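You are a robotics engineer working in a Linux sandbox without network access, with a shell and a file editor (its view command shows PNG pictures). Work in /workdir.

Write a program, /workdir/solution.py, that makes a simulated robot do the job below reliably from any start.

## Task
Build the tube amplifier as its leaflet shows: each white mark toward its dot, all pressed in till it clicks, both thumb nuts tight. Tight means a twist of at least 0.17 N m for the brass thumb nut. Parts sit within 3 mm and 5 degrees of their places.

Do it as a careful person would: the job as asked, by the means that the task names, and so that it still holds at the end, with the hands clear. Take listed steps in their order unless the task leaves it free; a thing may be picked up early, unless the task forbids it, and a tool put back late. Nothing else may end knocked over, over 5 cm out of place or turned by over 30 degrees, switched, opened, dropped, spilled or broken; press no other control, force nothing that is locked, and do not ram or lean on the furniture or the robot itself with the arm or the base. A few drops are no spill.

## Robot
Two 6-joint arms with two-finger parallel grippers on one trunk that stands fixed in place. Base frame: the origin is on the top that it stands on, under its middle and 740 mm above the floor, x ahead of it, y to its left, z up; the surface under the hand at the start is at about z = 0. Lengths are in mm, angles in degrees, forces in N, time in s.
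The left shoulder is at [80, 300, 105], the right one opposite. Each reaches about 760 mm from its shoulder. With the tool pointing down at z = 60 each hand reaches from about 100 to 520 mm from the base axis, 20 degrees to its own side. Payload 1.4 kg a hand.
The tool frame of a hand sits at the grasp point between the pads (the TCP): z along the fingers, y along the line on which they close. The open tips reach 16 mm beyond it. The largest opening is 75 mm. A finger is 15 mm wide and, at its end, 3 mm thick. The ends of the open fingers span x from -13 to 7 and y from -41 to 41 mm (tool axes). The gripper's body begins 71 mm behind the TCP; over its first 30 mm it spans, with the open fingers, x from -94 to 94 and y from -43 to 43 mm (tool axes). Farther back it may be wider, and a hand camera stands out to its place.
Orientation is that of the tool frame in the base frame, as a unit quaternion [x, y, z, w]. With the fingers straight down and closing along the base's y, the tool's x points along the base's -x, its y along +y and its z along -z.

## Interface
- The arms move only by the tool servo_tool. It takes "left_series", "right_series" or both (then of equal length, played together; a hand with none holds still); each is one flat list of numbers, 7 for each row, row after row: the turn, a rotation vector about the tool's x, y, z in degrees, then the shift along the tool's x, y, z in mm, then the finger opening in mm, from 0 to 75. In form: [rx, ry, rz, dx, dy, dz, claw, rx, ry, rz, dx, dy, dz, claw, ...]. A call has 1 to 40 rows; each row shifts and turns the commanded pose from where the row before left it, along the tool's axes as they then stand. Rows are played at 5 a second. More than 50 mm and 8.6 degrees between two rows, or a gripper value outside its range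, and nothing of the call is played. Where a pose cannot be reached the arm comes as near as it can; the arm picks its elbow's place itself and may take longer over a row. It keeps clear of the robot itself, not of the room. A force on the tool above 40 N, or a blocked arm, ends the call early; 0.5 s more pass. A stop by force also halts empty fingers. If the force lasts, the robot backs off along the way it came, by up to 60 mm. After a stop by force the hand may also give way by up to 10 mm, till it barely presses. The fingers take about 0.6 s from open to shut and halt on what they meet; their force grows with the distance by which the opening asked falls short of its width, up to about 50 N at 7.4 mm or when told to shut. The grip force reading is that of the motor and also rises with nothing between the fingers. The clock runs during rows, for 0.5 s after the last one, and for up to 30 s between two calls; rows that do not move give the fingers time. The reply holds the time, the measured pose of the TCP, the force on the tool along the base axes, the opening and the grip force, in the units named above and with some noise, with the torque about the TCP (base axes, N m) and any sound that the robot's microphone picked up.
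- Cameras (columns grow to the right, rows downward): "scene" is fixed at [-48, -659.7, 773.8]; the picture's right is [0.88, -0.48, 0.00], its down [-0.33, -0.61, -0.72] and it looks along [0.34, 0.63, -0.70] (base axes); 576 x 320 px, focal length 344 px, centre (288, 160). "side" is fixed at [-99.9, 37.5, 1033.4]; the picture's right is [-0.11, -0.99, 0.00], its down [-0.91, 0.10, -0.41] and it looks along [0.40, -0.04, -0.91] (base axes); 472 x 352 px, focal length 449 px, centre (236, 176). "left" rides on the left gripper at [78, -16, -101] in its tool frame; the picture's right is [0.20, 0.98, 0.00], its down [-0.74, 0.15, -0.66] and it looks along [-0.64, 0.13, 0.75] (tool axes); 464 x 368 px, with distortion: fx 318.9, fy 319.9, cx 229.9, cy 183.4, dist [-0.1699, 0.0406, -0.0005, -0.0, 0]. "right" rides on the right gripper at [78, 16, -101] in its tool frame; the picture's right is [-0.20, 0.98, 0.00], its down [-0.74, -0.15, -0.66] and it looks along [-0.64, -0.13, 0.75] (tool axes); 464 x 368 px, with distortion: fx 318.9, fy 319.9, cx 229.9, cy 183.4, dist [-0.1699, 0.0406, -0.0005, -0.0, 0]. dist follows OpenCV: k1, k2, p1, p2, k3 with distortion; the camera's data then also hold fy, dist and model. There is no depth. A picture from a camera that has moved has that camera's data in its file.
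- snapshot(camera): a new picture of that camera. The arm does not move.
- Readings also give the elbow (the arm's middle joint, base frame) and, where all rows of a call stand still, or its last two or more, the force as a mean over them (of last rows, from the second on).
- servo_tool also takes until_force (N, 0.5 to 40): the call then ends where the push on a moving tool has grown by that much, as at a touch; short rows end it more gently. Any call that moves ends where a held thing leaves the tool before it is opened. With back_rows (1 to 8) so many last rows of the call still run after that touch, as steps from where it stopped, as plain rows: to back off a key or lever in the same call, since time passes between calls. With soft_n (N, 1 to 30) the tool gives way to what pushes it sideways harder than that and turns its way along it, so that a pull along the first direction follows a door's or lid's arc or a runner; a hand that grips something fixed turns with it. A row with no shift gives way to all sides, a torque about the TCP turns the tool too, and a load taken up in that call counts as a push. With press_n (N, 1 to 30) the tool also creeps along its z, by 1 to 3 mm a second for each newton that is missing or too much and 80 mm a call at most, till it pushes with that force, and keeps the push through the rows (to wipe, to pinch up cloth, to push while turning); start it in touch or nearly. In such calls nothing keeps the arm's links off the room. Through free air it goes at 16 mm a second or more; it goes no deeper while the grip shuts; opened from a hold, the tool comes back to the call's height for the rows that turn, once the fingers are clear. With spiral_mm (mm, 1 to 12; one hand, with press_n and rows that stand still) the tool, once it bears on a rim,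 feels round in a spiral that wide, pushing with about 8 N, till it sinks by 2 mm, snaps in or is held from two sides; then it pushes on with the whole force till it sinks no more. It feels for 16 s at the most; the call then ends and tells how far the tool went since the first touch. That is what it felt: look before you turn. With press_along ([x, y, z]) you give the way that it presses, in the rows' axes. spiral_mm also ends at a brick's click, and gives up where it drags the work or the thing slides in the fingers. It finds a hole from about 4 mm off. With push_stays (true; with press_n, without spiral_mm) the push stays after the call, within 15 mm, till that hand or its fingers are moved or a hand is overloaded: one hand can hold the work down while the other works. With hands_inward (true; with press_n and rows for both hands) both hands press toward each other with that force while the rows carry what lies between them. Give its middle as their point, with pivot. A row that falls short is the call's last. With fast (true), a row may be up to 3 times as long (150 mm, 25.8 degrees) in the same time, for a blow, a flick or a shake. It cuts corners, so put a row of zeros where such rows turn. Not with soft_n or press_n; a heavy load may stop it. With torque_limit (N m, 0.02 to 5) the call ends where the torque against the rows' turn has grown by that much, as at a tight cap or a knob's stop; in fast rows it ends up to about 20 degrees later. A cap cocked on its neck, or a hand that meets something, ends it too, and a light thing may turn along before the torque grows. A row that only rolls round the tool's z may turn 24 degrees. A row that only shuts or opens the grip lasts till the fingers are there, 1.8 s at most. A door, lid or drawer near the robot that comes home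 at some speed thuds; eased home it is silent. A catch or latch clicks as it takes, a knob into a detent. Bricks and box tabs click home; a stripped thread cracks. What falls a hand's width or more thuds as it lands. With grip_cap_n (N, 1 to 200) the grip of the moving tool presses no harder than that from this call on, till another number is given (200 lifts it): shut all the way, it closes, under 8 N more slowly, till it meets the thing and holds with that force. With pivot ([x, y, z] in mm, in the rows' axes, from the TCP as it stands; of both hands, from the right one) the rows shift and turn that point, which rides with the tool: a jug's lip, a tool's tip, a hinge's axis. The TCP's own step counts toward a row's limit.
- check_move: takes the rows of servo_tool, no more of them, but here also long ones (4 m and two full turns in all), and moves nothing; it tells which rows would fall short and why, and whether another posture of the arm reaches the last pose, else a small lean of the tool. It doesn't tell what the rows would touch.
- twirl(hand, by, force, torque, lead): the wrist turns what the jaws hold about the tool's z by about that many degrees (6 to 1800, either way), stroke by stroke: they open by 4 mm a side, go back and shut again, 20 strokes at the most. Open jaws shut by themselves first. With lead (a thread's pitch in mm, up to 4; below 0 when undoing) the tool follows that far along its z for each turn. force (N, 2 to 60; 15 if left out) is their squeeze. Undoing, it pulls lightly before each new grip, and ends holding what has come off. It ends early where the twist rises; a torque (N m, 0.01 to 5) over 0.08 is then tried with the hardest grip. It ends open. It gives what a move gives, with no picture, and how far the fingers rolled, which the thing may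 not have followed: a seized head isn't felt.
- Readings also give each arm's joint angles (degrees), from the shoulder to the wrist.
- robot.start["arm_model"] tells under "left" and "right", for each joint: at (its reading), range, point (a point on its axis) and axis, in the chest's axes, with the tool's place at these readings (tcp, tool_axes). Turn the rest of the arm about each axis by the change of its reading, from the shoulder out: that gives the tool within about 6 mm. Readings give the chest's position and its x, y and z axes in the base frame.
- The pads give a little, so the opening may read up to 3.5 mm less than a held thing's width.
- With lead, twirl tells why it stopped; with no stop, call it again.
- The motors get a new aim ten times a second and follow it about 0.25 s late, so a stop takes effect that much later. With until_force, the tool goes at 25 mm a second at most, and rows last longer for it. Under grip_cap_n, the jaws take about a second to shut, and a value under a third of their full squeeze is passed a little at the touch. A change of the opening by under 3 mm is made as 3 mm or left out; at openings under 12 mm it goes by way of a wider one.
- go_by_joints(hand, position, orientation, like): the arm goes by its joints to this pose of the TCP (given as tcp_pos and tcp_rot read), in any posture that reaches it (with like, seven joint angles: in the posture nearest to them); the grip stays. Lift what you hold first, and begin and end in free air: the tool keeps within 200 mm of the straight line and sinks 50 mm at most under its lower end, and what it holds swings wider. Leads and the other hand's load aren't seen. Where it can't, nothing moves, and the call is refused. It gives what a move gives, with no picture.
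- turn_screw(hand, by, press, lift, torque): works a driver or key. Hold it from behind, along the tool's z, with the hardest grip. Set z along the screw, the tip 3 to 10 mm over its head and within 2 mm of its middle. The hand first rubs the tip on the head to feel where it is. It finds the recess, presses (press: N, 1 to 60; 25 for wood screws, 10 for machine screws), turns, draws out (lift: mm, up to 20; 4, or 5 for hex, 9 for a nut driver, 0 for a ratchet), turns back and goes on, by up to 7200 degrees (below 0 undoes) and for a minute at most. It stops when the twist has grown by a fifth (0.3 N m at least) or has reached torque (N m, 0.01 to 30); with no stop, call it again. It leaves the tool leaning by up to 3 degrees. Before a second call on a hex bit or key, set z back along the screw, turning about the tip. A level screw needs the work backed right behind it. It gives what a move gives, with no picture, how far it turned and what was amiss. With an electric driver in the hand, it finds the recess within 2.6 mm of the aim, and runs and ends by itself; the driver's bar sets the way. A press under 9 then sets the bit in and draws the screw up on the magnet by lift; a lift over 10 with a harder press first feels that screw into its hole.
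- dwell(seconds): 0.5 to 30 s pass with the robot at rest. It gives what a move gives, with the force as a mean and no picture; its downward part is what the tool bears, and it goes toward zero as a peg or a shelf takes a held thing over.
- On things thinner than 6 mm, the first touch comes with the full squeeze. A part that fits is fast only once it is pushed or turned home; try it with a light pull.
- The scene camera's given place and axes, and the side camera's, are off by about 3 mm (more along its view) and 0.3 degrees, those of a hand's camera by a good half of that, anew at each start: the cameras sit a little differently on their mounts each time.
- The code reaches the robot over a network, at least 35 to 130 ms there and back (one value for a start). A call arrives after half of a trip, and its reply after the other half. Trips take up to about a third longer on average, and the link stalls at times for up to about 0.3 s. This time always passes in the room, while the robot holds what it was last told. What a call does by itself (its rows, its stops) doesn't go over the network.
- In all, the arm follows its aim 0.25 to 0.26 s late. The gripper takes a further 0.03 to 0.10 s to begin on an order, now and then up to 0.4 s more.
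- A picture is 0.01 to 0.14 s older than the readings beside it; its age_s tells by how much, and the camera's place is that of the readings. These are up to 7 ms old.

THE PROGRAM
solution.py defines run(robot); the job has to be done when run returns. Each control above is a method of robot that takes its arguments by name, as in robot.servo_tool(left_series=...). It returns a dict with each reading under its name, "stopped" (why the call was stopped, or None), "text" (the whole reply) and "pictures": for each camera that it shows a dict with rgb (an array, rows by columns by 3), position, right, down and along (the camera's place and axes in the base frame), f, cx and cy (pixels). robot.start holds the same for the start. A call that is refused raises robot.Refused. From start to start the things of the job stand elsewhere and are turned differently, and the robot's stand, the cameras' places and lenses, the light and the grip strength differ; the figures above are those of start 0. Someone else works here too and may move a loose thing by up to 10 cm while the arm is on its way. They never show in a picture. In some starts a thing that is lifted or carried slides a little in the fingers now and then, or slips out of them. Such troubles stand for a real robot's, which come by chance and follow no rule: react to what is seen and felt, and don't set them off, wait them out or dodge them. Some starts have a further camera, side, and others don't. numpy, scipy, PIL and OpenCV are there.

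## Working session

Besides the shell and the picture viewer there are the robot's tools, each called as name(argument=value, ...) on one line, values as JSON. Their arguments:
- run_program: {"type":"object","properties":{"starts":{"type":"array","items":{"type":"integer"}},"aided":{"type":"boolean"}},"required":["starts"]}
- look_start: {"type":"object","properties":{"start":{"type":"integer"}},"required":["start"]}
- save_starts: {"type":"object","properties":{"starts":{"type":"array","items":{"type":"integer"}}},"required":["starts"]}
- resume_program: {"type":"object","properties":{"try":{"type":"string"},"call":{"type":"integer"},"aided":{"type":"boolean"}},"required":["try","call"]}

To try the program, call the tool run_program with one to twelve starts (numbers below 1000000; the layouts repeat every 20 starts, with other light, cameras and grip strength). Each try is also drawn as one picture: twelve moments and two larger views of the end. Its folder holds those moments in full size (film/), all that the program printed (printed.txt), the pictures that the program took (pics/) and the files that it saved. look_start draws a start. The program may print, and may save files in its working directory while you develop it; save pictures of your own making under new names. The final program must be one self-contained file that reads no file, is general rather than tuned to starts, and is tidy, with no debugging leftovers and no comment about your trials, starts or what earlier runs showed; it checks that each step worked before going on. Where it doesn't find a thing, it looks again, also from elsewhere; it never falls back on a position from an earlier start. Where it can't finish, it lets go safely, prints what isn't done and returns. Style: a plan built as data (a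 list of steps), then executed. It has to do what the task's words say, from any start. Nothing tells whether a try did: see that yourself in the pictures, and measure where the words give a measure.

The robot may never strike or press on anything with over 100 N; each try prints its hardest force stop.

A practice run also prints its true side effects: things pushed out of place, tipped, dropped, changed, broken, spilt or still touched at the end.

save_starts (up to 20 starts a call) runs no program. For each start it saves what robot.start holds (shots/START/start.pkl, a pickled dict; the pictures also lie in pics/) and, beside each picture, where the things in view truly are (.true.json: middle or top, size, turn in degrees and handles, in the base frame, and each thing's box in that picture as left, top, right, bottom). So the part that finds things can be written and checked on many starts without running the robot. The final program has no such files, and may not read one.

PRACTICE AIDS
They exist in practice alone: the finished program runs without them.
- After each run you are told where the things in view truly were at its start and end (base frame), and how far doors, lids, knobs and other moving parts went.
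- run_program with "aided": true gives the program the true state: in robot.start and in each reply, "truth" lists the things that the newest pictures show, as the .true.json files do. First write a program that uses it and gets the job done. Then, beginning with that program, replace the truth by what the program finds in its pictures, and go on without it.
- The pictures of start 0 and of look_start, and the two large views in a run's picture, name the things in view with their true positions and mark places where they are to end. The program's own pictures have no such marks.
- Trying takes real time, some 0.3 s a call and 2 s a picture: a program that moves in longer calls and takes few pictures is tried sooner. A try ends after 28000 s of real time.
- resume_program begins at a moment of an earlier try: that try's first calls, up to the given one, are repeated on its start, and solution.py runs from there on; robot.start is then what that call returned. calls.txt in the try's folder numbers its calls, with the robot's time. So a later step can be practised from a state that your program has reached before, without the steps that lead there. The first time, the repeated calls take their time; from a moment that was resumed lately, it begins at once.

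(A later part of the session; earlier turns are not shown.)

```bash
cd /workdir && cat src/i_guard.py src/j_nuts.py src/z_run.py; cat build.sh; cat dev/hooks.py
```

```text
# ---------------------------------------------------------------- the guard bar

def stud_outline(eye):
    """The edges of a post, from the top of its stud."""
    axis, shoulder = np.zeros(2), POST_Z - STUD_Z
    return np.vstack([flanks(eye, axis, POST_R, -45, shoulder - 2, 2.0), near_rim(eye, UP * shoulder, POST_R, 130, 1.5),
                      flanks(eye, axis, STUD_R - 0.1, shoulder + 1, -2, 1.2),
                      far_rim(eye, np.zeros(3), STUD_R - 0.9, 80, 0.8)])


def end_outline(eye):
    """The edges of the bar's half that lies toward the eye, from the hole at that end."""
    side, (hole, _) = np.sign(eye[1]), BAR.holes[-2]
    shape = BAR.body(eye)
    lower = stroke((-BAR.radius, side * BAR.length, 0.2), (BAR.radius, side * BAR.length, 0.2))
    return np.vstack([shape[shape[:, 1] * side > 20], lower]) - [0, side * hole, 0, 0, 0, 0]


def end_of(arm):
    """The frame of the bar's hole on an arm's side, and of the post for it."""
    return frame((0, arm.side * POSTS[0][1], 0))


class Guard(Hands):
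    """Lays the guard bar on its posts, with a hand at each end."""

    def together(self, goals, step=12.0, rest=0):
        """Takes both hands to true poses at once."""
        aims = {arm: arm.as_read(goal) for arm, goal in goals.items()}
        count = max(len(between(arm.aim, aim, step, 4.0)) for arm, aim in aims.items())
        self.link.play({arm: [nudged(arm.aim, gap(arm.aim, aim) * (i + 1) / count) for i in range(count)]
                        for arm, aim in aims.items()}, rest)

    def nudge_bar(self, steps, rest=0):
        """Commands the bar through steps about its middle, each from where it is now."""
        middle = frame(np.mean([(arm.pose @ arm.hold)[:3, 3] for arm in self.arms.values()], 0))
        self.link.play({arm: [nudged(middle, step) @ inverse(middle) @ arm.aim for step in steps]
                        for arm in self.arms.values()}, rest)

    def bar_misses(self, homes):
        """How far each hole lies from its home."""
        return np.array([gap(homes[arm], arm.pose @ arm.hold @ end_of(arm)) for arm in self.arms.values()])

    def bar_step(self, misses):
        """The step about the bar's middle that makes up for the misses of its two holes."""
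        along, (left, right) = self.chassis[:3, 1], misses[:, :3]
        swing = np.degrees(np.cross(along, left - right) / (2 * POSTS[0][1]))
        return -np.r_[(left + right) / 2, swing + along * (misses[:, 3:].mean(0) @ along)]

    def sight_end(self, arm, view, pose, doubt):
        """The bar as an arm's picture has it, fitted at that arm's end."""
        end = end_of(arm)
        fit = fit_outline(view, pose @ end, end_outline, doubt * np.array([1, 1, 1, 0.4, 0.4, 0.4]),
                          (12, 8, 5, 3, 2))
        say('  end', arm.name, view.n, fit.count, round(fit.support, 2), gap(pose @ end, fit.pose))
        return fit.pose @ inverse(end) if fit.support > 0.55 and fit.count > 30 else None

    def pick_bar(self, bar):
        if abs(wrap(yaw_of(bar.pose) - yaw_of(self.chassis))) > 90:
            bar.pose = bar.pose @ upright((0, 0, 0), 180)
        seen = {arm: bar.pose for arm in self.arms.values()}

        def over(arm, rise):
            grasp = frame((0, 78 * arm.side, rise)) @ grasp_of(BAR, -90 * arm.side, 30)
            return upright(seen[arm][:3, 3], yaw_of(seen[arm])) @ grasp @ frame((0, -arm.middle, 0))

        for arm in seen:
            arm.claw = 62.0
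            self.travel(arm, over(arm, 40))
        for rise in (18, 0):
            for arm in seen:
                seen[arm] = self.sight_end(arm, arm.look(), seen[arm], 3.0)
                if seen[arm] is None:
                    self.miss(bar)
                    raise Trouble("the guard bar is not where it was")
            self.together({arm: over(arm, rise) for arm in seen}, 8.0, 1)
        for arm in seen:
            arm.settle(over(arm, 0), 1.0, 3)
            arm.claw = 0.0
        self.link.play({arm: [] for arm in seen}, 4)
        for arm in seen:
            arm.part, arm.hold = bar, inverse(arm.pose) @ seen[arm]
        self.nudge_bar([np.r_[0, 0, rise, 0, 0, 0] for rise in range(5, 41, 5)])
        self.sight_bar()

    def sight_bar(self):
        views = {}
        for arm in self.arms.values():
            view = views[arm] = arm.look()
            pose = self.sight_end(arm, view, view.tool @ arm.hold, 2.0)
            if pose is None or abs(arm.opening - BAR.width) > 3:
                raise Trouble("the guard bar is not in the %s hand" % arm.name)
            arm.hold = inverse(view.tool) @ pose
        return views

    def sight_stud(self, view, post, pillars):
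        """A post's pose at its shoulder as a picture has it, near a known one; or None."""
        stud = post @ frame(UP * (STUD_Z - POST_Z))
        fit = max((fit_outline(view, shifted(stud, aside * view.pose[:3, 0]), stud_outline,
                               [2, 2, 0.7, 0.2, 0.2, 0.1], (8, 5, 3, 2), pillars, prior=stud)
                   for aside in (0, 2.5, -2.5, 5, -5)), key=lambda fit: fit.count)
        say('  post', view.hand, view.n, fit.count, round(fit.support, 2), gap(stud, fit.pose))
        return fit.pose @ frame(UP * (POST_Z - STUD_Z)) if fit.support > 0.6 else None

    def sight_posts(self, homes):
        """Brings up to date where the bar's holes belong."""
        for arm, view in self.sight_bar().items():
            x, y, z = (view.tool @ arm.hold @ end_of(arm))[:3, 3]
            post = self.sight_stud(view, homes[arm], [(x, y, BAR.radius - 1, z, z + BAR.height)])
            homes[arm] = homes[arm] if post is None else post

    def bar_to(self, homes, offset, step=12.0):
        self.together({arm: home @ frame(offset) @ inverse(arm.hold @ end_of(arm))
                       for arm, home in homes.items()}, step, 1)

    def settle_bar(self, homes, rise, within=0.7, tries=4):
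        for _ in range(tries):
            misses = self.bar_misses(homes) - [0, 0, rise, 0, 0, 0]
            say('  misses', misses.ravel())
            if np.abs(misses[:, :3]).max() < within:
                break
            self.nudge_bar([0.7 * self.bar_step(misses)])

    def lower_bar(self, homes):
        """Lets the bar down in small steps, keeping its holes over their homes. Tells if it got there."""
        for asked in np.arange(13, -4, -2.0):
            misses = self.bar_misses(homes)
            if misses[:, 2].max() > asked + 8:
                break
            self.nudge_bar([self.bar_step(misses * [0.6, 0.6, 0, 0, 0, 0] + [0, 0, 2, 0, 0, 0])])
            say('  down', asked, self.bar_misses(homes).ravel(), *[arm.read('contact_force') for arm in homes])
        self.sight_bar()
        return self.bar_misses(homes)[:, 2].max() < 3

    def fit_bar(self, slot):
        bar, = self.loose(BAR)
        self.pick_bar(bar)
        save_state(self, 'bar picked')
        homes = {arm: self.on_chassis(0, 0, POST_Z) @ end_of(arm) for arm in self.arms.values()}
        self.nudge_bar([np.r_[0, 0, rise, 0, 0, 0] for rise in range(12, 85, 12)])
        self.bar_to(homes, (-100, 0, 24))
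        self.bar_to(homes, (-37, 0, 19))
        self.sight_posts(homes)
        self.bar_to(homes, (0, 0, 19), 6.0)
        for x, y in ((0, 0), (0, 0), (0, 1.5), (0, -1.5), (1.5, 0), (-1.5, 0), (0, 3), (0, -3)):
            self.sight_posts(homes)
            targets = {arm: home @ frame((x, y, 0)) for arm, home in homes.items()}
            self.settle_bar(targets, 15)
            if self.lower_bar(targets):
                break
            self.nudge_bar([self.bar_step(self.bar_misses(homes) - [0, 0, 20, 0, 0, 0]) * share
                            for share in (0.25, 0.5, 0.75, 1.0)], 1)
        else:
            raise Trouble("the guard bar does not go on its posts")
        for arm in homes:
            arm.claw, arm.part, arm.hold = 60.0, None, None
        self.link.play({arm: [] for arm in homes}, 3)
        bar.pose, bar.fitted = self.on_chassis(0, 0, POST_Z), True
        self.together({arm: shifted(arm.pose, UP * 25) for arm in homes}, 8.0, 1)
        for arm in homes:
            arm.look()


# ---------------------------------------------------------------- the thumb nuts

# The twists in N m at which a stroke ends, and to which a nut is then wound: 0.17 and a margin.
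SNUG, TIGHT = 0.26, 0.31


class Builder(Guard):
    """Screws the thumb nuts on. The wrist can't stand over a post, so it swings round it."""

    def sweep(self, arm, hand):
        """The yaws, clockwise, through which an arm can swing a hand whose pose goes by its yaw."""
        yaws = [yaw for yaw in range(150, -151, -5) if arm.chain.reaches(hand(yaw), 3.0)]
        if len(yaws) < 12 or yaws[0] - yaws[-1] > 5 * len(yaws):
            raise Trouble("the %s hand has no room to turn a nut" % arm.name)
        return yaws

    def swing(self, arm, hand, yaws, **options):
        """Swings the hand round the nut, keeping what its aim is off the first pose."""
        off = gap(arm.as_read(hand(yaws[0])), arm.aim)
        steps = np.linspace(yaws[0], yaws[-1], int(abs(yaws[0] - yaws[-1]) / 8.2) + 2)
        arm.play([nudged(arm.as_read(hand(yaw)), off) for yaw in steps[1:]], **options)

    def start_nut(self, arm, slot):
        """Sets the held nut on its stud and turns it till a light pull shows that the thread has caught."""
        def hand(yaw, rise):
            spin = yaw - yaw_of(inverse(arm.hold))
            return post @ upright((x, y, BAR.height + rise), spin) @ inverse(arm.hold)

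        post, x, y = self.on_chassis(*slot.place, POST_Z), 0, 0
        yaws = self.sweep(arm, lambda yaw: hand(yaw, 16))
        self.travel(arm, hand(yaws[3], 25))
        for x, y, _ in TRIES:
            for rise in (16, 10):
                view = arm.look()
                self.sight_held(arm, view)
                bar = (*post[:2, 3], BAR.radius - 1, post[2, 3], post[2, 3] + BAR.height)
                seen = self.sight_stud(view, post, [bar, Part(NUT, view.tool @ arm.hold).pillar])
                post = post if seen is None else seen
                arm.move(hand(yaws[0], rise), step=6)
                arm.settle(hand(yaws[0], rise), 1.0, 3)
            self.lower(arm, hand(yaws[0], 0) @ arm.hold, 5.0)
            self.swing(arm, lambda yaw: hand(yaw, 6), yaws)
            low = arm.pose[2, 3]
            arm.nudge(UP * 11, step=4)
            say('  pulled', arm.pose[2, 3] - low, arm.read('contact_force'))
            if arm.pose[2, 3] - low < 2.5:
                arm.nudge(UP * -7, step=4)
                return
            arm.move(hand(yaws[-1], 16), step=4)
            self.swing(arm, lambda yaw: hand(yaw, 16), yaws[::-1])
        raise Trouble("the %s does not catch" % slot)

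    def wind(self, arm, hand, yaws, twist):
        """Turns the gripped nut slowly till it resists with this twist. Tells whether it did."""
        twists = [0.0]
        for yaw in np.arange(yaws[0], yaws[-1], -2.5):
            self.swing(arm, hand, [yaw, yaw - 2.5], rest=3)
            twists.append(arm.read("wrist_torque")[2])
            if np.mean(twists[-2:]) >= twist or len(twists) > 24 and max(twists) < 0.6 * twist:
                break
        say('  wound', round(twist, 2), np.array(twists) * 100)
        return np.mean(twists[-2:]) >= twist

    def tighten(self, arm, nut, slot):
        """Turns a nut that has caught, stroke by stroke, till it is down and tight."""
        def hand(yaw):
            place = upright(nut.place, yaw_of(self.chassis))
            return place @ grasp_of(NUT, yaw, lean) @ frame((0, -arm.middle, 0))

        lean, frictions, snug = lean_of(arm.pose), [0.05], False
        yaws = self.sweep(arm, hand)
        for count in range(45):
            arm.fingers(NUT.width + 16, 2)
            now = yaw_of(arm.pose) - yaw_of(self.chassis)
            arm.move(*map(hand, np.linspace(now, yaws[0], int(abs(now - yaws[0]) / 7.5) + 2)), swing=8.3, rest=1)
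            if count % 3 == 0 or snug:
                if not self.sight_part(arm, nut, 5):
                    raise Trouble("the %s is not on its stud" % slot)
                say('  nut', count, gap(self.on_chassis(*slot.place, slot.seat), nut.pose)[:3], nut_truth(nut.place))
            arm.settle(hand(yaws[0]), 2.0, 2)
            arm.fingers(0, 3)
            if snug and self.wind(arm, hand, yaws, TIGHT + max(0.0, np.median(frictions))):
                return
            if snug:
                snug = False
                continue
            try:
                self.swing(arm, hand, yaws, torque_limit=SNUG)
                frictions.append(arm.read("wrist_torque")[2])
            except Stopped as stop:
                snug = True
                say('  stop', count, yaws[0] - yaw_of(arm.pose) + yaw_of(self.chassis))
        raise Trouble("the %s does not get tight" % slot)

    def hand_over(self, nut):
        """Sets a nut down in front of the chassis, where both arms reach it."""
        arm = self.arm_for(nut.place)
        spots = [self.on_chassis(-150, y, MAT_Z - DECK_Z) for y in (0, 45, -45)]
        spot = max(spots, key=lambda spot: min(40, clearance(spot[None, :3, 3] + UP * 5, self.blocks(nut)[1:])))
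        _, grasp, goal = self.choose_grasp(arm, nut, spot, 30)
        self.pick(arm, nut, grasp)
        self.set_down(arm, goal)

    def fit_nut(self, slot):
        home = self.on_chassis(*slot.place, slot.seat)
        nut = self.part_for(slot)
        if np.sign(slot.place[1]) * carry(inverse(self.chassis), nut.place)[1] < -100:
            self.hand_over(nut)
        arm = self.arm_for(home[:3, 3])
        _, grasp, _ = self.choose_grasp(arm, nut, home, 20, 28)
        self.pick(arm, nut, grasp)
        self.start_nut(arm, slot)
        nut.pose, nut.fitted, arm.part, arm.hold = upright((arm.pose @ arm.hold)[:3, 3]), True, None, None
        save_state(self, 'caught')
        self.tighten(arm, nut, slot)
        arm.fingers(NUT.width + 16, 2)
        arm.move(within_reach(arm, arm.pose[:3, 3] + UP * 25, yaw_of(arm.pose), lean_of(arm.pose)), step=8)


# ---------------------------------------------------------------- the plan

# The leaflet's steps in their order: what is done, and with which part at which place.
PLAN = [
    *((Builder.fit, Slot(TRANSFORMER, SOCKETS[i], SOCKET_Z, 14.4)) for i in (0, 3)),
    *((Builder.fit, Slot(CAPACITOR, SOCKETS[i], SOCKET_Z, 14.4)) for i in (2, 1)),
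    (Builder.fit, Slot(POWER_TUBE, SOCKETS[4], SOCKET_Z, 14.4)),
    (Builder.fit, Slot(RECTIFIER, SOCKETS[5], SOCKET_Z, 14.4)),
    (Builder.fit, Slot(POWER_TUBE, SOCKETS[6], SOCKET_Z, 14.4)),
    *((Builder.fit, Slot(SMALL_TUBE, COLLARS[i], 0.0, 12.1, over=5)) for i in (2, 0, 1)),
    *((Builder.fit, Slot(SHIELD, collar, FLANGE_Z, 12.1, over=36, clicks=False)) for collar in COLLARS),
    *((Builder.fit, Slot(KNOB, SHAFTS[i], 1.0, 14.3)) for i in (1, 0)),
    (Builder.fit_bar, Slot(BAR, (0, 0), POST_Z, STUD_Z - POST_Z, clicks=False)),
    *((Builder.fit_nut, Slot(NUT, POSTS[i], POST_Z + BAR.height, 7.0, clicks=False)) for i in (1, 0)),
]


def recover(builder):
    for arm in builder.arms.values():
        if arm.part is None and arm.opening > 70 or np.linalg.norm(arm.pose[:3, 3] - arm.rest) < 30:
            continue
        arm.look()
        builder.link.robot.snapshot(camera='scene')
        if arm.part and abs(arm.opening - arm.part.kind.width) > 3:
            arm.part.pose = arm.pose @ arm.hold
            if arm.part in builder.parts:
                builder.miss(arm.part)
            arm.part = arm.hold = None
        if arm.part is None:
            arm.fingers(max(arm.opening + 12, arm.claw), 2)
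        elif arm.part.kind is BAR:
            raise Trouble("bar")
        up = within_reach(arm, arm.pose[:3, 3] + UP * 35, yaw_of(arm.pose), lean_of(arm.pose))
        arm.move(up, step=8)
        arm.look()
        if arm.part:
            builder.set_down(arm, arm.part.pose)


def run(robot):
    builder = Builder(robot, [slot for _, slot in PLAN])
    if not resumed(builder):
        builder.calibrate()
        say(builder.chassis[:3, 3], yaw_of(builder.chassis), *[a.chain.errors for a in builder.arms.values()])
    for index, (action, slot) in enumerate(PLAN):
        if slot not in builder.empty:
            continue
        for attempt in range(3):
            try:
                builder.gather()
                save_state(builder, index)
                action(builder, slot)
                break
            except Trouble as trouble:
                say('TROUBLE', slot, trouble)
                save_state(builder, 'trouble')
                recover(builder)
        builder.empty.remove(slot)
    for arm in builder.arms.values():
        builder.park(arm)
#!/bin/bash
# build.sh [files after src/[a-y]*.py]; "final" = no hooks
cd /workdir
if [ "$1" = final ]; then cat src/[a-z]_*.py > solution.py; else cat src/[a-y]_*.py "${@:-src/z_run.py}" dev/hooks.py > solution.py; fi
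cat src/[a-y]_*.py > dev/lib.py; python3 -m py_compile solution.py


# ---- development only
import pickle as _pickle, sys as _sys, time as _time, os as _os
np.set_printoptions(suppress=True, linewidth=220, precision=1)
_LOG = []; _JOINTS = []
_OUT = [None]; _R = [None]
def say(*a):
    if _OUT[0] is None: _OUT[0] = open('out.txt', 'w')
    print('[%d]' % _R[0].n, *a, file=_OUT[0], flush=True)
class _Robot:
    def __init__(s, r): s.r = r; s.start = r.start; s.Refused = r.Refused; s.n = 0; s.truth = r.start.get('truth'); s.calls = open('io.txt', 'w')
    def __getattr__(s, name):
        f = getattr(s.r, name)
        def call(**k):
            try: r = f(**k)
            except s.Refused as e: print('REFUSED', name, e, file=s.calls, flush=True); raise
            s.n += 1
            if r.get('truth'): s.truth = r['truth']
            hs = [h for h in HANDS if h + '_series' in k or k.get('hand') == h]
            extra = [l for l in r['text'].split('\n') if not l.startswith(('left_', 'right_', 'chest', 't:', 'taken', 'left joints', 'right joints'))]
            for h in hs if name != 'check_move' else []:
                print(s.n, r['t'], name[:5], h, len(k.get(h + '_series', [])) // 7, {a: (np.round(np.array(b, float), 2).tolist()) for a, b in k.items() if 'series' not in a and a != 'hand'}, r[h + '_tcp_pos'], 'F', r[h + '_contact_force'], 'M', r[h + '_wrist_torque'], 'g', r[h + '_opening'], r[h + '_finger_force'], *extra, file=s.calls, flush=True)
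            if not hs or name == 'check_move': print(s.n, name, k.get('camera', ''), *extra, file=s.calls, flush=True)
            return r
        return call
_look = Arm.look
def _look2(s):
    v = _look(s); v.n = _R[0].n
    b = _B[0]
    _LOG.append(dict(n=v.n, hand=v.hand, joints=v.joints, opening=v.opening, reading=v.reading, mount=v.mount, pose=v.pose.copy(), rgb=cv2.imencode('.png', v.rgb)[1], truth=_R[0].truth, notes=dict(chassis=b and b.chassis, hold=s.hold, held=s.part and s.part.kind.name, parts=b and [(p.kind.name, p.pose.copy(), p.fitted) for p in b.parts], where=_sys._getframe(1).f_code.co_name + '<' + _sys._getframe(2).f_code.co_name)))
    v.log = _LOG[-1]['notes']
    return v
Arm.look = _look2
_play = Link.play
def _play2(s, aims, rest=0, **o):
    try: _play(s, aims, rest, **o)
    finally:
        for a, poses in aims.items():
            _JOINTS.append((_R[0].n, a.name, [p.copy() for p in poses], a.aim.copy(), a.joints, a.reading, a.part and a.part.kind.name, _sys._getframe(3).f_code.co_name))
Link.play = _play2
_B = [None]; _init = Bench.__init__
def _init2(s, r): _B[0] = s; _init(s, r)
Bench.__init__ = _init2
def _state(b):
    ix = lambda p: p and b.parts.index(p)
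    return dict(bench={k: v for k, v in vars(b).items() if k not in ('link', 'arms', 'parts', 'missed', 'empty')}, empty=[str(s) for s in b.empty], parts=[dict(vars(p), kind=p.kind.name) for p in b.parts],
                arms={h: dict(aim=a.aim, claw=a.claw, lens=a.lens, hold=a.hold, more=dict(taken=a.taken, middle=a.middle, misplaced=a.misplaced), part=ix(a.part), errors=a.chain.errors) for h, a in b.arms.items()})
def save_state(b, tag=''):
    _os.makedirs('state', exist_ok=True); _pickle.dump(_state(b), open('state/%d.pkl' % _R[0].n, 'wb')); say('== state', tag)
def resumed(b):
    if _R[0].start['t'] == 0: return False
    run_, call = open('/workdir/dev/resume.txt').read().split()[:2]; load_state(b, run_, int(call)); return True
def load_state(b, run, call):
    import glob
    S = _pickle.load(open(glob.glob('/workdir/runs/%s/state/%d.pkl' % ('%03d_*' % run if isinstance(run, int) else run, call))[0], 'rb')); _R[0].n = call
    K = {k.name: k for k in globals().values() if isinstance(k, Kind)}
    if 'empty' in S: b.empty = [s for s in b.empty if str(s) in S['empty']]
    vars(b).update(S['bench']); b.parts = [Part(**{k: v for k, v in dict(p, kind=K[p['kind']]).items() if k in Part.__dataclass_fields__}) for p in S['parts']]
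    for h, a in b.arms.items():
        d = S['arms'][h]; vars(a).update(d.get('more', {})); a.aim, a.claw, a.lens, a.hold, a.chain.errors = d['aim'], d['claw'], d['lens'], d['hold'], d['errors']; a.part = None if d['part'] is None else b.parts[d['part']]
        if 'misplaced' not in d['more']:
            n = np.array([78, -16 * a.side, -101]); e = a.lens[:3, 3] - n; a.chain.errors[15:18] += e; a.lens[:3, 3] = n; a.misplaced = e * [-1, 1, -1]
_run = run
def run(robot):
    t0 = _time.time(); r = _R[0] = _Robot(robot)
    if 'left' not in r.start.get('pictures', {}) or 'right' not in r.start['pictures']:
        r.start = dict(r.start, pictures=_pickle.load(open('/workdir/shots/8/start.pkl', 'rb'))['pictures'])
    try: _run(r)
    except Exception:
        import traceback; say('CRASH', traceback.format_exc())
    finally:
        _pickle.dump(_LOG, open('log.pkl', 'wb')); _pickle.dump(_JOINTS, open('joints.pkl', 'wb')); _pickle.dump(robot.start.get('truth'), open('truth0.pkl', 'wb')); say('real', round(_time.time() - t0), 'cpu', round(_time.process_time()))
def nut_truth(c):
    ts = [t for t in _R[0].truth or [] if 'nut' in t['name'] and np.linalg.norm(np.array(t['centre']) - c) < 30]
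    return ts and (ts[0]['centre'], ts[0]['yaw'], ts[0]['foot_top_z'])
```

```bash
cd /workdir && cat src/e_parts.py src/e_search.py
```

```text
# ---------------------------------------------------------------- the parts

@dataclass(frozen=True, eq=False)
class Kind:
    """A part's shape, from the middle of its body's bottom, turned as it sits on the chassis."""
    name: str
    radius: float
    height: float
    width: float                    # the grip's opening when it is held
    grip: float                     # the height at which it is held
    stands: float = MAT_Z           # the height at which it is laid out
    spigot: float = 0.0             # how far it goes on below its body
    sunk: float = 0.0               # up to what height it is hidden unless it is held
    square: bool = False
    length: float = 0.0             # of a flat bar, how far it runs along y to either side
    holes: tuple = ()               # y, radius
    walls: tuple = ()               # radius, low, high
    rims: tuple = ()                # radius, height: edges that show on the near side
    rings: tuple = ()               # radius, height: edges that show all round
    stripe: tuple = ()              # the white mark on its wall: x, low, high
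    pointer: tuple = ()             # the white mark on its top: from x, to x, half width
    paints: tuple = ()              # colour, radius, height

    @property
    def marked(self):
        return bool(self.stripe or self.pointer)

    def lifted(self):
        """The same kind with nothing of it hidden."""
        return replace(self, sunk=0.0)

    def body(self, eye, spacing=3.0):
        axis = np.zeros(2)
        shapes = [flanks(eye, axis, *wall, 1.3 * spacing) for wall in self.walls]
        shapes += [near_rim(eye, UP * z, radius, 75, spacing) for radius, z in self.rims]
        shapes += [arc(UP * z, radius, spacing=spacing) for radius, z in self.rings]
        if self.square:
            shapes.append(box_edges(eye, self.width / 2 + 0.2, self.height, 1.3 * spacing))
        if self.length:
            corners = [(x * self.radius, y * self.length, self.height)
                       for x, y in ((1, 1), (-1, 1), (-1, -1), (1, -1), (1, 1))]
            shapes += [stroke(start, end, spacing * (2.5 if start[0] == end[0] else 1))
                       for start, end in zip(corners, corners[1:])]
            shapes += [arc((0, y, self.height), radius, spacing=spacing * radius / 6)
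                       for y, radius in self.holes]
        shape = np.vstack(shapes)
        return shape[shape[:, 2] >= self.sunk]

    def outline(self, eye):
        shapes = [self.body(eye)]
        if self.stripe and eye[0] < 2 * self.stripe[0] - 0.4 * abs(eye[1]):
            x, low, high = self.stripe
            shapes += [stroke((x, y, low + 1.5), (x, y, high - 1.5)) for y in (-2.2, 2.2)]
            shapes += [stroke((x, -1, z), (x, 1, z), 1.0) for z in (low, high)]
        if self.pointer:
            (start, end, half), z = self.pointer, self.height + 0.3
            shapes += [stroke((start + 1, y, z), (end - 1, y, z), 2.0) for y in (-half, half)]
            shapes += [stroke((x, -0.5, z), (x, 0.5, z)) for x in (start, end)]
        return np.vstack(shapes)

    def hull(self):
        """Points on its surface."""
        rings = [arc(UP * z, self.radius, spacing=8)[:, :3]
                 for z in np.linspace(0, self.height, int(self.height / 12) + 2)]
        return np.vstack(rings + [-UP * self.spigot])


def box_edges(eye, half, height, spacing, rounding=5.0):
    """The silhouette of a square box with rounded edges."""
    core = np.array([half, half, height / 2]) - rounding
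    shapes = []
    for first, second, along in (np.roll(np.eye(3), shift, 0) for shift in range(3)):
        for one, other in itertools.product((first, -first), (second, -second)):
            middle = UP * height / 2 + (one + other) * core
            facing = (eye - middle) @ one - rounding, (eye - middle) @ other - rounding
            if facing[0] * facing[1] < 0:
                middle += rounding * (abs(facing[1]) * one + abs(facing[0]) * other) / np.hypot(*facing)
                shapes.append(stroke(middle - along * core, middle + along * core, spacing))
    return np.vstack(shapes)


IN_RACK = dict(stands=RACK_Z, spigot=13.5)
TRANSFORMER = Kind("transformer", 29.0, 58.7, 45.8, 37.0, **IN_RACK, square=True,
                   stripe=(-23.3, 5.4, 54.8), pointer=(-19.5, -4.0, 2.1),
                   paints=(("green", 21, 35), ("green", 12, 57)))
CAPACITOR = Kind("capacitor", 17.5, 62.6, 33.8, 39.0, **IN_RACK, walls=((17.35, 5, 56),),
                 rims=((16.4, 0.95),), rings=((13.2, 62.1),), stripe=(-18.25, 1.8, 60.7),
                 pointer=(-17.9, -4.2, 2.1),
                 paints=(("blue", 17, 20), ("blue", 17, 45), ("grey", 8, 62)))
POWER_TUBE = Kind("power tube", 16.3, 80.0, 28.8, 52.0, **IN_RACK,
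                  walls=((15.9, 3, 17), (14.9, 30, 62)),
                  rims=((15.9, 0.5), (12.25, 29.3), (12.25, 64.3), (11.1, 76.9)),
                  stripe=(-16.4, 1.1, 22.4), paints=(("red", 16, 8), ("red", 16, 17)))
RECTIFIER = Kind("rectifier tube", 16.3, 92.0, 28.8, 54.0, **IN_RACK,
                 walls=((15.9, 3, 17), (14.9, 30, 73)),
                 rims=((15.9, 0.5), (12.25, 29.3), (12.25, 76.3), (11.1, 88.9)),
                 stripe=(-16.4, 1.1, 22.4), paints=(("dark", 16, 8), ("dark", 16, 17)))
SMALL_TUBE = Kind("small tube", 10.5, 56.0, 19.3, 36.0, sunk=19.0, walls=((10.55, 9, 45),),
                  rims=((9.55, 6.8), (8.7, 11.5), (8.75, 45.6), (7.35, 53.8)), rings=((7.35, 53.8),),
                  paints=(("slate", 3, 34),))
SHIELD = Kind("shield", 13.9, 53.2, 26.9, 33.0, walls=((13.75, 4, 48),), rims=((14.05, 0.3),),
              rings=((12.07, 53.2), (6.73, 53.2)), paints=(("grey", 9.5, 53), ("dark", 2, 53)))
KNOB = Kind("knob", 15.0, 22.1, 25.1, 16.0, walls=((13.0, 8, 18),), rims=((15.0, 0),),
            rings=((11.9, 22.1),), pointer=(0.0, 13.6, 1.35), paints=(("black", 13, 10),))
NUT = Kind("thumb nut", 12.7, 15.4, 24.0, 13.5, rims=((12.35, 5.5),),
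           rings=((12.35, 15.2), (3.0, 15.4)), paints=(("brass", 8, 15.4),))
BAR = Kind("guard bar", 20.0, 5.0, 39.8, 2.5, stands=21.0, length=142.25,
           holes=((0, 8.8), (32.5, 8.8), (-32.5, 8.8), (65, 8.8), (-65, 8.8), (125, 3.8), (-125, 3.8)))
# How many the kit has of each, the most distinct first.
KIT = {BAR: 1, TRANSFORMER: 2, CAPACITOR: 2, POWER_TUBE: 2, RECTIFIER: 1, NUT: 2, KNOB: 2, SHIELD: 3,
       SMALL_TUBE: 3}
KINDS = tuple(KIT)


@dataclass(eq=False)
class Part:
    kind: Kind
    pose: np.ndarray
    merit: float = 0.0
    turned: bool = False            # whether its mark has been seen
    fitted: bool = False

    @property
    def place(self):
        return self.pose[:3, 3]

    @property
    def pillar(self):
        return (*self.place[:2], self.kind.radius, self.place[2], self.place[2] + self.kind.height)


# ---------------------------------------------------------------- finding parts in a picture

# Colours as ranges of hue, saturation and value.
PAINTS = {"green": ((70, 175), (0.17, 1), (0, 1)), "blue": ((200, 255), (0.33, 1), (0, 1)),
          "red": ((-18, 18), (0.6, 1), (0, 1)), "brass": ((28, 60), (0.55, 1), (0, 1)),
          "black": ((-60, 300), (0, 1), (0, 0.18)), "dark": ((-60, 300), (0, 1), (0, 0.28)),
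          "grey": ((-60, 300), (0, 0.36), (0, 1)), "slate": ((-60, 300), (0, 0.4), (0, 0.4))}


def paint_map(view, paint):
    hsv = cv2.cvtColor(view.image / 255, cv2.COLOR_RGB2HSV)
    hsv[..., 0] = (hsv[..., 0] + 60) % 360 - 60
    low, high = np.array(PAINTS[paint]).T
    return ((hsv >= low) & (hsv <= high)).all(2)


def edge_maps(view):
    """For eight directions, how clearly an edge runs that way near each pixel."""
    dx, dy = (cv2.Sobel(view.image, -1, *order) / 8 for order in ((1, 0), (0, 1)))
    level, maps = 1.5 + 0.03 * view.image.mean(2), []
    for angle in np.radians(np.arange(8) * 22.5):
        across = np.linalg.norm(dy * np.cos(angle) - dx * np.sin(angle), axis=2)
        along = np.linalg.norm(dx * np.cos(angle) + dy * np.sin(angle), axis=2)
        clear = np.clip((across - 1.2 * along) / level - 0.3, 0, 1)
        maps.append(cv2.dilate(clear.astype(np.float32), np.ones((3, 3), np.uint8)))
    return np.stack(maps, -1)


def facing(view, places, points):
    """Points, given for an eye toward -x, turned toward the camera at each of the places."""
    away = (places - view.eye)[:, :2] @ [1, 1j]
    flat = (away / np.abs(away))[:, None] * (points[:, :2] @ [1, 1j])
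    return places[:, None] + np.stack([flat.real, flat.imag, 0 * flat.real + points[:, 2]], -1)


def painted(view, kind, places):
    """At which of the places the kind's colours show."""
    fits = np.ones(len(places), bool)
    for paint, radius, height in kind.paints if len(places) else ():
        pixels = view.pixels(facing(view, places, arc(UP * height, radius, 180, 60, radius / 3)[:, :3]))
        seen = view.shows(pixels)
        fits &= (lookup(view.kept(paint_map, paint), pixels) & seen).sum(1) > 0.45 * seen.sum(1)
    return fits


def matches(view, points, onward, pillars=()):
    """How well each row of outline points, which runs toward onward, lies on edges."""
    pixels = view.pixels(points)
    ways = np.rint(np.angle((view.pixels(onward) - pixels) @ [1, 1j]) * 8 / np.pi).astype(int) % 8
    seen = view.shows(pixels) & ~hidden(view.eye, points, pillars)
    match = np.take_along_axis(lookup(view.kept(edge_maps), pixels), ways[..., None], -1)[..., 0]
    return (match * seen).sum(1) / (seen.sum(1) + 0.3 * (~seen).sum(1))


def likely_poses(view, kind, centre, reach, pillars, count):
    """The upright poses on a centre's level at which the kind's body best matches the picture."""
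    places = centre + grid((-reach, reach), (-reach, reach), (0, 0), spacing=2.5)
    places = places[view.shows(view.pixels(places + UP * kind.height / 2))]
    places = places[~hidden(view.eye, places + UP * 0.7 * kind.height, pillars)]
    places = places[painted(view, kind, places)]
    if not len(places):
        return []

    def rate(shape, spin=np.eye(3)):
        points, onward = (facing(view, places, (shape[:, :3] + step * shape[:, 3:]) @ spin.T)
                          for step in (0, 0.5))
        return matches(view, points, onward, pillars)

    if kind.holes:
        places = places[np.argsort(-rate(arc(UP * kind.height, kind.holes[0][1])))[:40]]
    found = []
    for yaw in range(180) if kind.length else range(0, 90, 9) if kind.square else [0]:
        spin = turn(UP * yaw)
        scores = rate(kind.body(spin.T @ [-180, 0, 200], 5.0), spin)
        found += [(scores[i], places[i], bearing(places[i] - view.eye) + yaw)
                  for i in np.argsort(-scores)[:300] if scores[i] > 0.4]
    poses = []
    for _, place, yaw in sorted(found, key=lambda entry: -entry[0]):
        if len(poses) < count and all(np.linalg.norm(place - pose[:3, 3]) > 7 for pose in poses):
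            poses.append(upright(place, yaw))
    return poses


def turn_to_mark(view, kind, pose, pillars=()):
    """The pose turned so that the white mark lies where the picture shows one; or None."""
    lines = []
    if kind.stripe:
        x, low, high = kind.stripe
        lines.append(np.linspace((x, 0, low + 3), (x, 0, high - 3), 8))
    if kind.pointer:
        start, end, _ = kind.pointer
        lines.append(np.linspace((start + 3, 0, kind.height), (end - 2, 0, kind.height), 5))
    best, found = 0.25, None
    for yaw in range(0, 360, 90 if kind.square else 3):
        turned = pose @ upright((0, 0, 0), yaw)
        front = carry(inverse(turned), view.eye)
        contrasts = []
        for line in lines:
            if line[0, 2] < kind.height and front[0] > 2 * line[0, 0] - 0.3 * abs(front[1]):
                continue
            points = carry(turned, [line + (0, aside, 0) for aside in (0, -4.5, 4.5)])
            pixels = view.pixels(points)
            white = view.colours(pixels).min(2) + 12
            seen = (view.shows(pixels) & ~hidden(view.eye, points, pillars)).all(0)
            if seen.sum() >= 3:
                contrasts.append(np.percentile((1 - white[1:].max(0) / white[0])[seen], 30))
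        if contrasts and max(contrasts) > best:
            best, found = max(contrasts), turned
    return found


def fit_part(view, kind, pose, spread, pillars=(), start=None):
    """The part near this pose, as the picture has it: first its body, then its mark."""
    fit = fit_outline(view, pose if start is None else start, kind.body, spread, (5, 4, 3, 2), pillars,
                      prior=pose)
    turned = turn_to_mark(view, kind, fit.pose, pillars) if kind.marked else None
    if turned is not None:
        prior = pose @ upright((0, 0, 0), yaw_of(inverse(pose) @ turned))
        fit = fit_outline(view, turned, kind.outline, spread, (3, 2), pillars, prior=prior)
    whole = len(kind.body(carry(inverse(fit.pose), view.eye)))
    merit = fit.support * min(1.0, fit.count / (0.6 * whole)) - 0.1 * (kind.marked and turned is None)
    return Part(kind, fit.pose, merit, turned is not None)


def search(view, kind, centre, reach, pillars=(), count=6):
    """The parts of a kind that show near a centre, the surest first."""
    parts = [fit_part(view, kind, pose, [4, 4, 1.5, 0.3, 0.3, 6], pillars)
             for pose in likely_poses(view, kind, centre, reach, pillars, count)]
    return apart(part for part in parts if part.merit > 0.55 and painted(view, kind, part.place[None])[0])


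def apart(parts):
    """The surest of the parts, so that no two stand in one place."""
    kept = []
    for part in sorted(parts, key=lambda part: -part.merit):
        if all(np.linalg.norm((part.place - other.place)[:2]) > 0.7 * (part.kind.radius + other.kind.radius)
               for other in kept):
            kept.append(part)
    return kept
```

```bash
cd /workdir && cat src/c_view.py src/d_chassis.py
```

```text
# ---------------------------------------------------------------- pictures and outlines

def picture_pose(picture):
    axes = np.array([picture["right"], picture["down"], picture["along"]]).T
    return frame(picture["position"], Rotation.from_matrix(axes).as_matrix())


# A finger's corners in the tool's frame: x, distance outward from its pad, z.
FINGER = np.array([(7, 0, 16), (7, 3, 16), (-3, 0, 16), (-3, 3, 16), (7, 0, -20), (7, 10, -20),
                   (-38, 0, -20), (-38, 10, -20), (7, 17, -40), (-58, 17, -40), (-58, 0, -40),
                   (7, 0, -68), (7, 29, -68), (-92, 0, -68), (-92, 36, -62)], float)
RAIL_Z = -68.0


class View:
    """One picture with its camera."""

    def __init__(self, picture):
        self.rgb = np.asarray(picture["rgb"])
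        self.image = cv2.GaussianBlur(self.rgb.astype(np.float32), (0, 0), 0.8)
        self.focal = np.array([picture["f"], picture.get("fy", picture["f"])])
        self.centre = np.array([picture["cx"], picture["cy"]])
        self.dist = np.array(picture.get("dist", np.zeros(5)), float)
        self.pose = picture_pose(picture)
        self.hand = self.joints = self.opening = self.reading = self.mount = None
        self.memory = {}

    @property
    def eye(self):
        return self.pose[:3, 3]

    @property
    def tool(self):
        return self.pose @ inverse(self.mount)

    def bend(self, flat):
        k1, k2, p1, p2, k3 = self.dist
        x, y = flat[..., 0], flat[..., 1]
        r2 = x * x + y * y
        skew = np.stack([2 * p1 * x * y + p2 * (r2 + 2 * x * x),
                         p1 * (r2 + 2 * y * y) + 2 * p2 * x * y], -1)
        return (1 + r2 * (k1 + r2 * (k2 + r2 * k3)))[..., None], skew

    def pixels(self, points, pose=None):
        pose = self.pose if pose is None else pose
        local = (np.asarray(points, float) - pose[:3, 3]) @ pose[:3, :3]
        flat = np.clip(local[..., :2] / np.maximum(local[..., 2:], 1.0), -1.6, 1.6)
        scale, skew = self.bend(flat)
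        return (flat * scale + skew) * self.focal + self.centre

    def rays(self, pixels):
        """Lines of sight in the camera's frame."""
        flat = bent = (np.asarray(pixels, float) - self.centre) / self.focal
        for _ in range(10):
            scale, skew = self.bend(flat)
            flat = (bent - skew) / scale
        return np.concatenate([flat, np.ones_like(flat[..., :1])], -1)

    def at_height(self, pixels, height):
        rays = self.rays(pixels) @ self.pose[:3, :3].T
        return self.eye + rays * (height - self.eye[2]) / np.minimum(rays[..., 2:], -1e-3)

    def finger_mask(self):
        """Which pixels show something else than the hand itself."""
        mask = np.ones(self.rgb.shape[:2], np.uint8)
        solids = [np.array([(x, y, z) for x in (-94, 7) for y in np.linspace(-75, 75, 13)
                            for z in (RAIL_Z, -110)])]
        for side in (-1, 1):
            corners = (FINGER + [0, self.opening / 2, 0]) * [1, side, 1]
            solids += [corners[:8], corners[4:11], corners[[4, 6, 8, 9, 10, 11, 12, 13, 14]]]
        for solid in solids:
            hull = cv2.convexHull(np.round(self.pixels(solid, self.mount)).astype(np.int32))
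            cv2.fillConvexPoly(mask, hull, 0)
        mask[[0, -1]] = mask[:, [0, -1]] = 0
        return cv2.erode(mask, np.ones((7, 7), np.uint8)) > 0

    def shows(self, pixels):
        return lookup(self.kept(View.finger_mask), pixels)

    def kept(self, function, *arguments):
        """What a function makes of this view, worked out only once."""
        key = (function, *arguments)
        if key not in self.memory:
            self.memory[key] = function(self, *arguments)
        return self.memory[key]

    def colours(self, pixels):
        flat = np.asarray(pixels, np.float32).reshape(-1, pixels.shape[-2], 2)
        colours = cv2.remap(self.image, flat, None, cv2.INTER_CUBIC, borderMode=cv2.BORDER_REPLICATE)
        return colours.reshape(*pixels.shape[:-1], 3)

    def edges(self, points, tangents, reach, pose=None):
        """The nearest strong edge across each outline point: its pixel, normal and strength."""
        start = self.pixels(points, pose)
        along = self.pixels(points + 0.2 * tangents, pose) - start
        along /= np.linalg.norm(along, axis=1, keepdims=True) + 1e-9
        normal = along[:, ::-1] * [1, -1]
        steps = np.arange(-reach - 1.25, reach + 1.3, 0.25)
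        line = start[:, None] + normal[:, None] * steps[:, None]
        profile = sum(self.colours(line + k * along[:, None]) for k in (-1.5, 0, 1.5)) / 3
        slope = np.linalg.norm(profile[:, 8:] - profile[:, :-8], axis=2)
        steps = steps[4:-4]
        peak = (slope[:, 1:-1] >= slope[:, :-2]) & (slope[:, 1:-1] >= slope[:, 2:])
        merit = peak * slope[:, 1:-1] / (1 + (steps[1:-1] / (0.7 * reach)) ** 2)
        best = merit.argmax(1)
        rows = np.arange(len(best))
        level = profile[rows, best + 5].mean(1)
        strength = peak[rows, best] * slope[rows, best + 1] / (12 + 0.12 * level)
        return start + normal * steps[best + 1, None], normal, strength


def lookup(table, pixels):
    """A table's entries at pixels; those outside get its border's."""
    x = np.clip(np.rint(pixels[..., 0]), 0, table.shape[1] - 1).astype(int)
    y = np.clip(np.rint(pixels[..., 1]), 0, table.shape[0] - 1).astype(int)
    return table[y, x]


def arc(centre, radius, middle=0.0, half=180.0, spacing=3.0):
    """Points and tangents of a level arc."""
    count = max(4, int(np.radians(2 * half) * radius / spacing))
    turns = np.radians(middle + half * (2 * (np.arange(count) + 0.5) / count - 1))
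    x, y, zero = np.cos(turns), np.sin(turns), np.zeros(count)
    return np.c_[centre[0] + radius * x, centre[1] + radius * y, centre[2] + zero, -y, x, zero]


def stroke(start, end, spacing=3.0):
    """Points and tangents of a straight line."""
    start, end = np.array(start, float), np.array(end, float)
    length = np.linalg.norm(end - start)
    count = max(1, int(length / spacing))
    points = start + (end - start) * ((np.arange(count) + 0.5) / count)[:, None]
    return np.c_[points, np.tile((end - start) / length, (count, 1))]


def flanks(eye, centre, radius, low, high, spacing=3.0):
    """The two sides of an upright cylinder as the eye sees them."""
    toward = eye[:2] - centre[:2]
    half = np.degrees(np.arccos(min(1.0, radius / np.linalg.norm(toward))))
    sides = [np.r_[centre[:2], 0] + turn(UP * (bearing(toward) + s * half))[:, 0] * radius
             for s in (-1, 1)]
    return np.vstack([stroke(side + UP * low, side + UP * high, spacing) for side in sides])


def near_rim(eye, centre, radius, half=80.0, spacing=3.0):
    return arc(centre, radius, bearing(eye[:2] - centre[:2]), half, spacing)


def far_rim(eye, centre, radius, half=85.0, spacing=3.0):
    return arc(centre, radius, bearing(eye[:2] - centre[:2]) + 180, half, spacing)


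def hidden(eye, points, pillars):
    """Which points lie behind upright cylinders (x, y, radius, low, high)."""
    covered = np.zeros(points.shape[:-1], bool)
    sight = points - eye
    square = (sight[..., :2] ** 2).sum(-1) + 1e-9
    for x, y, radius, low, high in pillars:
        nearest = sight[..., :2] @ ([x, y] - eye[:2]) / square
        spread = nearest ** 2 - (np.sum(([x, y] - eye[:2]) ** 2) - radius ** 2) / square
        half = np.sqrt(np.maximum(spread, 0))
        enter, leave = np.maximum(nearest - half, 0), np.minimum(nearest + half, 1)
        first, last = eye[2] + sight[..., 2] * enter, eye[2] + sight[..., 2] * leave
        covered |= ((leave > enter) & (np.minimum(first, last) < high)
                    & (np.maximum(first, last) > low))
    return covered


@dataclass
class Fit:
    pose: np.ndarray
    support: float = 0.0
    count: int = 0
    weight: np.ndarray = None


def fit_outline(view, pose, outline, spread, reaches, pillars=(), spots=None, prior=None):
    """Moves a thing from pose till its outline lies on the picture's edges.

    outline(eye) gives points and tangents in the thing's frame. spread tells how far the thing
    may lie from the prior pose: six deviations, or a whitening matrix. spots pairs points of
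    the thing with the pixels that may show them.
    """
    prior = pose if prior is None else prior
    whiten = np.diag(1 / np.asarray(spread, float)) if np.ndim(spread) == 1 else spread
    marks, blobs = spots if spots and len(spots[1]) else (np.zeros((0, 3)), np.zeros((1, 2)))
    fit = Fit(pose)
    for reach in reaches:
        shape = outline(carry(inverse(fit.pose), view.eye))
        points = carry(fit.pose, shape[:, :3])
        seen = view.shows(view.pixels(points)) & ~hidden(view.eye, points, pillars)
        if seen.sum() < 8:
            return Fit(pose)
        found, normal, strength = view.edges(points[seen], shape[seen, 3:] @ fit.pose[:3, :3].T,
                                             reach)
        trust = np.clip(strength - 0.3, 0, 1)
        apart = np.linalg.norm(view.pixels(carry(fit.pose, marks))[:, None] - blobs, axis=2)
        close = apart.min(1) < 1.5 * reach
        model = np.vstack([shape[seen, :3], marks[close], marks[close]])
        found = np.vstack([found] + [blobs[apart.argmin(1)[close]]] * 2)
        normal = np.vstack([normal, np.repeat(np.eye(2), close.sum(), 0)])
        trust = np.r_[trust, np.full(2 * close.sum(), 10.0)]

        def misses(moved):
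            return ((view.pixels(carry(moved, model)) - found) * normal).sum(1)

        steps = np.eye(6) * 0.01
        slopes = np.array([misses(nudged(fit.pose, step)) for step in steps]).T
        slopes = (slopes - misses(fit.pose)[:, None]) / 0.01
        for _ in range(5):
            miss = misses(fit.pose)
            weights = trust / (1 + (miss / (0.25 * reach)) ** 2) / (0.4 + 0.2 * reach) ** 2
            fit.weight = slopes.T @ (slopes * weights[:, None])
            pull = slopes.T @ (weights * miss) + whiten.T @ whiten @ gap(prior, fit.pose)
            fit.pose = nudged(fit.pose, -np.linalg.solve(fit.weight + whiten.T @ whiten, pull))
        on_edge = (np.abs(misses(fit.pose)) < 1.0) & (trust > 0.2)
        fit.count = int(on_edge.sum())
        fit.support = float(on_edge.mean())
    return fit


def white_dots(view):
    """The pixels of small white spots on a reddish ground."""
    light = view.image.min(2)
    ground = cv2.morphologyEx(light, cv2.MORPH_OPEN,
                              cv2.getStructuringElement(cv2.MORPH_ELLIPSE, (25, 25)))
    ground = np.minimum(ground, cv2.medianBlur(light.astype(np.uint8), 31))
    peak = cv2.dilate(light, np.ones((5, 5), np.uint8))
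    bright = (light > (peak + ground) / 2) & (peak > 1.5 * ground + 20)
    dots = []
    for x, y, w, h, area in cv2.connectedComponentsWithStats(bright.astype(np.uint8))[2][1:]:
        window = np.s_[y - 3:y + h + 3, x - 3:x + w + 3]
        if (not 8 <= area <= 450 or area < 0.58 * w * h or max(w, h) > 2.4 * min(w, h)
                or min(x, y) < 3 or light[window].shape != (h + 6, w + 6)):
            continue
        patch = view.image[window]
        ring = np.r_[patch[0], patch[-1], patch[:, 0], patch[:, -1]]
        around, top = np.median(ring, 0), light[window].max()
        if (around[0] < 1.1 * around[1]
                or np.percentile(ring.min(1), 92) > 0.7 * around.min() + 0.3 * top):
            continue
        mass = np.clip((light[window] - around.min()) / (top - around.min()) * 2.5 - 0.75, 0, 1)
        rows, columns = np.mgrid[window]
        dots.append([(mass * columns).sum() / mass.sum(), (mass * rows).sum() / mass.sum()])
    return np.array(dots).reshape(-1, 2)


# ---------------------------------------------------------------- the chassis

# The kit's measures. The chassis' frame lies on its top at the middle socket, x to the rear.
MAT_Z, RACK_Z, DECK_Z = 9.0, 25.5, 60.2
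DOTS = np.array([(32, 115, 0), (39, 40, 0), (39, -40, 0), (32, -115, 0), (-21, 65, 0), (-21, 0, 0),
                 (-21, -65, 0), (-42.5, 125, 0), (-42.5, -125, 0)], float)
SOCKETS = [(60, 115), (60, 40), (60, -40), (60, -115), (0, 65), (0, 0), (0, -65)]
COLLARS = [(-61.5, 56), (-61.5, 0), (-61.5, -56)]
SHAFTS = [(-63.3, 125), (-63.3, -125)]
POSTS = [(0, 125), (0, -125)]
SOCKET_R, SOCKET_Z = 16.75, 14.6
FLANGE_R, FLANGE_Z, COLLAR_R, COLLAR_Z = 16.0, 6.75, 11.35, 18.85
SHAFT_R, SHAFT_Z = 2.8, 15.3
POST_R, POST_Z, STUD_R, STUD_Z = 6.9, 114.0, 3.0, 126.0


def chassis_outline(eye, covered=()):
    """The edges of the sockets, collars and posts; covered names those that hold a part."""
    shapes = []
    for socket in SOCKETS:
        shapes += [near_rim(eye, np.r_[socket, 0], SOCKET_R, 70),
                   flanks(eye, np.array(socket), SOCKET_R, 2, SOCKET_Z - 2)]
        if socket not in covered:
            shapes.append(far_rim(eye, np.r_[socket, SOCKET_Z], SOCKET_R))
    for collar in COLLARS:
        shapes.append(near_rim(eye, np.r_[collar, FLANGE_Z], FLANGE_R, 100))
        if collar not in covered:
            shapes.append(arc(np.r_[collar, COLLAR_Z], COLLAR_R))
    shapes += [flanks(eye, np.array(post), POST_R, 8, POST_Z - 5, 8) for post in POSTS]
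    return np.vstack(shapes)


def chassis_guesses(view, dots):
    """Poses of the chassis that put three or more of its dots on dots in the picture."""
    flat = view.at_height(dots, DECK_Z)
    near = np.linalg.norm(flat - view.eye, axis=1) < 480
    dots, seen, known = dots[near], flat[near, :2] @ [1, 1j], DOTS[:, :2] @ [1, 1j]
    matches = {}
    for i, j in itertools.combinations(range(len(seen)), 2):
        for a, b in itertools.permutations(range(len(known)), 2):
            factor = (seen[i] - seen[j]) / (known[a] - known[b])
            if abs(abs(factor) - 1) > 0.3 or abs(np.angle(factor, deg=True)) > 50:
                continue
            origin = seen[i] - factor * known[a]
            apart = np.abs((known * factor + origin)[:, None] - seen)
            pairs = tuple((k, apart[k].argmin()) for k in np.flatnonzero(apart.min(1) < 11))
            if len(pairs) >= 3:
                matches[pairs] = upright([origin.real, origin.imag, DECK_Z],
                                         np.angle(factor, deg=True))
    guesses = []
    for pairs in sorted(matches, key=len, reverse=True)[:25]:
        marks, blobs = (list(indices) for indices in zip(*pairs))

        def misses(step):
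            moved = view.pixels(carry(nudged(matches[pairs], step), DOTS[marks]))
            return np.r_[(moved - dots[blobs]).ravel() / 0.5, step / [99, 99, 20, 4, 4, 99]]

        step = minimise(misses, np.zeros(6), 6, 1.0)
        pose = nudged(matches[pairs], step)
        apart = np.linalg.norm(view.pixels(carry(pose, DOTS))[:, None] - dots, axis=2).min(1)
        if tilt_of(pose) < 12:
            guesses.append(((apart < 1.5).sum() - np.abs(misses(step)).sum() / 50, pose))
    return [pose for _, pose in sorted(guesses, key=lambda guess: -guess[0])[:3]]


def find_chassis(view, pillars=(), covered=()):
    """The chassis' pose as this view has it, with no earlier knowledge; or None."""
    dots = white_dots(view)
    fits = [fit_outline(view, pose, lambda eye: chassis_outline(eye, covered),
                        [30, 30, 20, 4, 4, 10], (5, 3, 2), pillars, (DOTS, dots))
            for pose in chassis_guesses(view, dots)]
    fits = [fit for fit in fits if fit.support > 0.55 and fit.count > 70]
    return max(fits, key=lambda fit: fit.count, default=None)


def track_chassis(view, pose, doubt=1.0, pillars=(), covered=()):
    """The chassis' pose as this view has it, near a known one; or None."""
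    fit = fit_outline(view, pose, lambda eye: chassis_outline(eye, covered),
                      doubt * np.array([2, 2, 1.5, 0.4, 0.4, 0.5]), (8 * doubt ** 0.5, 5, 3, 2),
                      pillars, (DOTS, white_dots(view)))
    return fit if fit.support > 0.55 and fit.count > 30 else None


def calibrate(arms, sightings):
    """Fits the arms' error models and the chassis' pose to views of the chassis."""
    size = len(Chain.SPREAD)
    first = sightings[0][0].pose @ sightings[0][1]

    def misses(values):
        chassis = upright([*values[-3:-1], DECK_Z], values[-1])
        errors = dict(zip(HANDS, values[:-3].reshape(2, size)))
        parts = [errors[hand] / Chain.SPREAD for hand in HANDS]
        for view, seen in sightings:
            arms[view.hand].place(view, errors[view.hand])
            parts.append(gap(view.pose, chassis @ inverse(seen)) / ([0.7] * 3 + [0.18] * 3))
        return np.concatenate(parts)

    start = np.r_[[*arms["left"].chain.errors, *arms["right"].chain.errors], first[:2, 3],
                  yaw_of(first)]
    values = minimise(misses, start)
    for hand, errors in zip(HANDS, values[:-3].reshape(2, size)):
        arms[hand].chain.errors = errors
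    for view, _ in sightings:
        arms[view.hand].place(view)
    return upright([*values[-3:-1], DECK_Z], values[-1])
```

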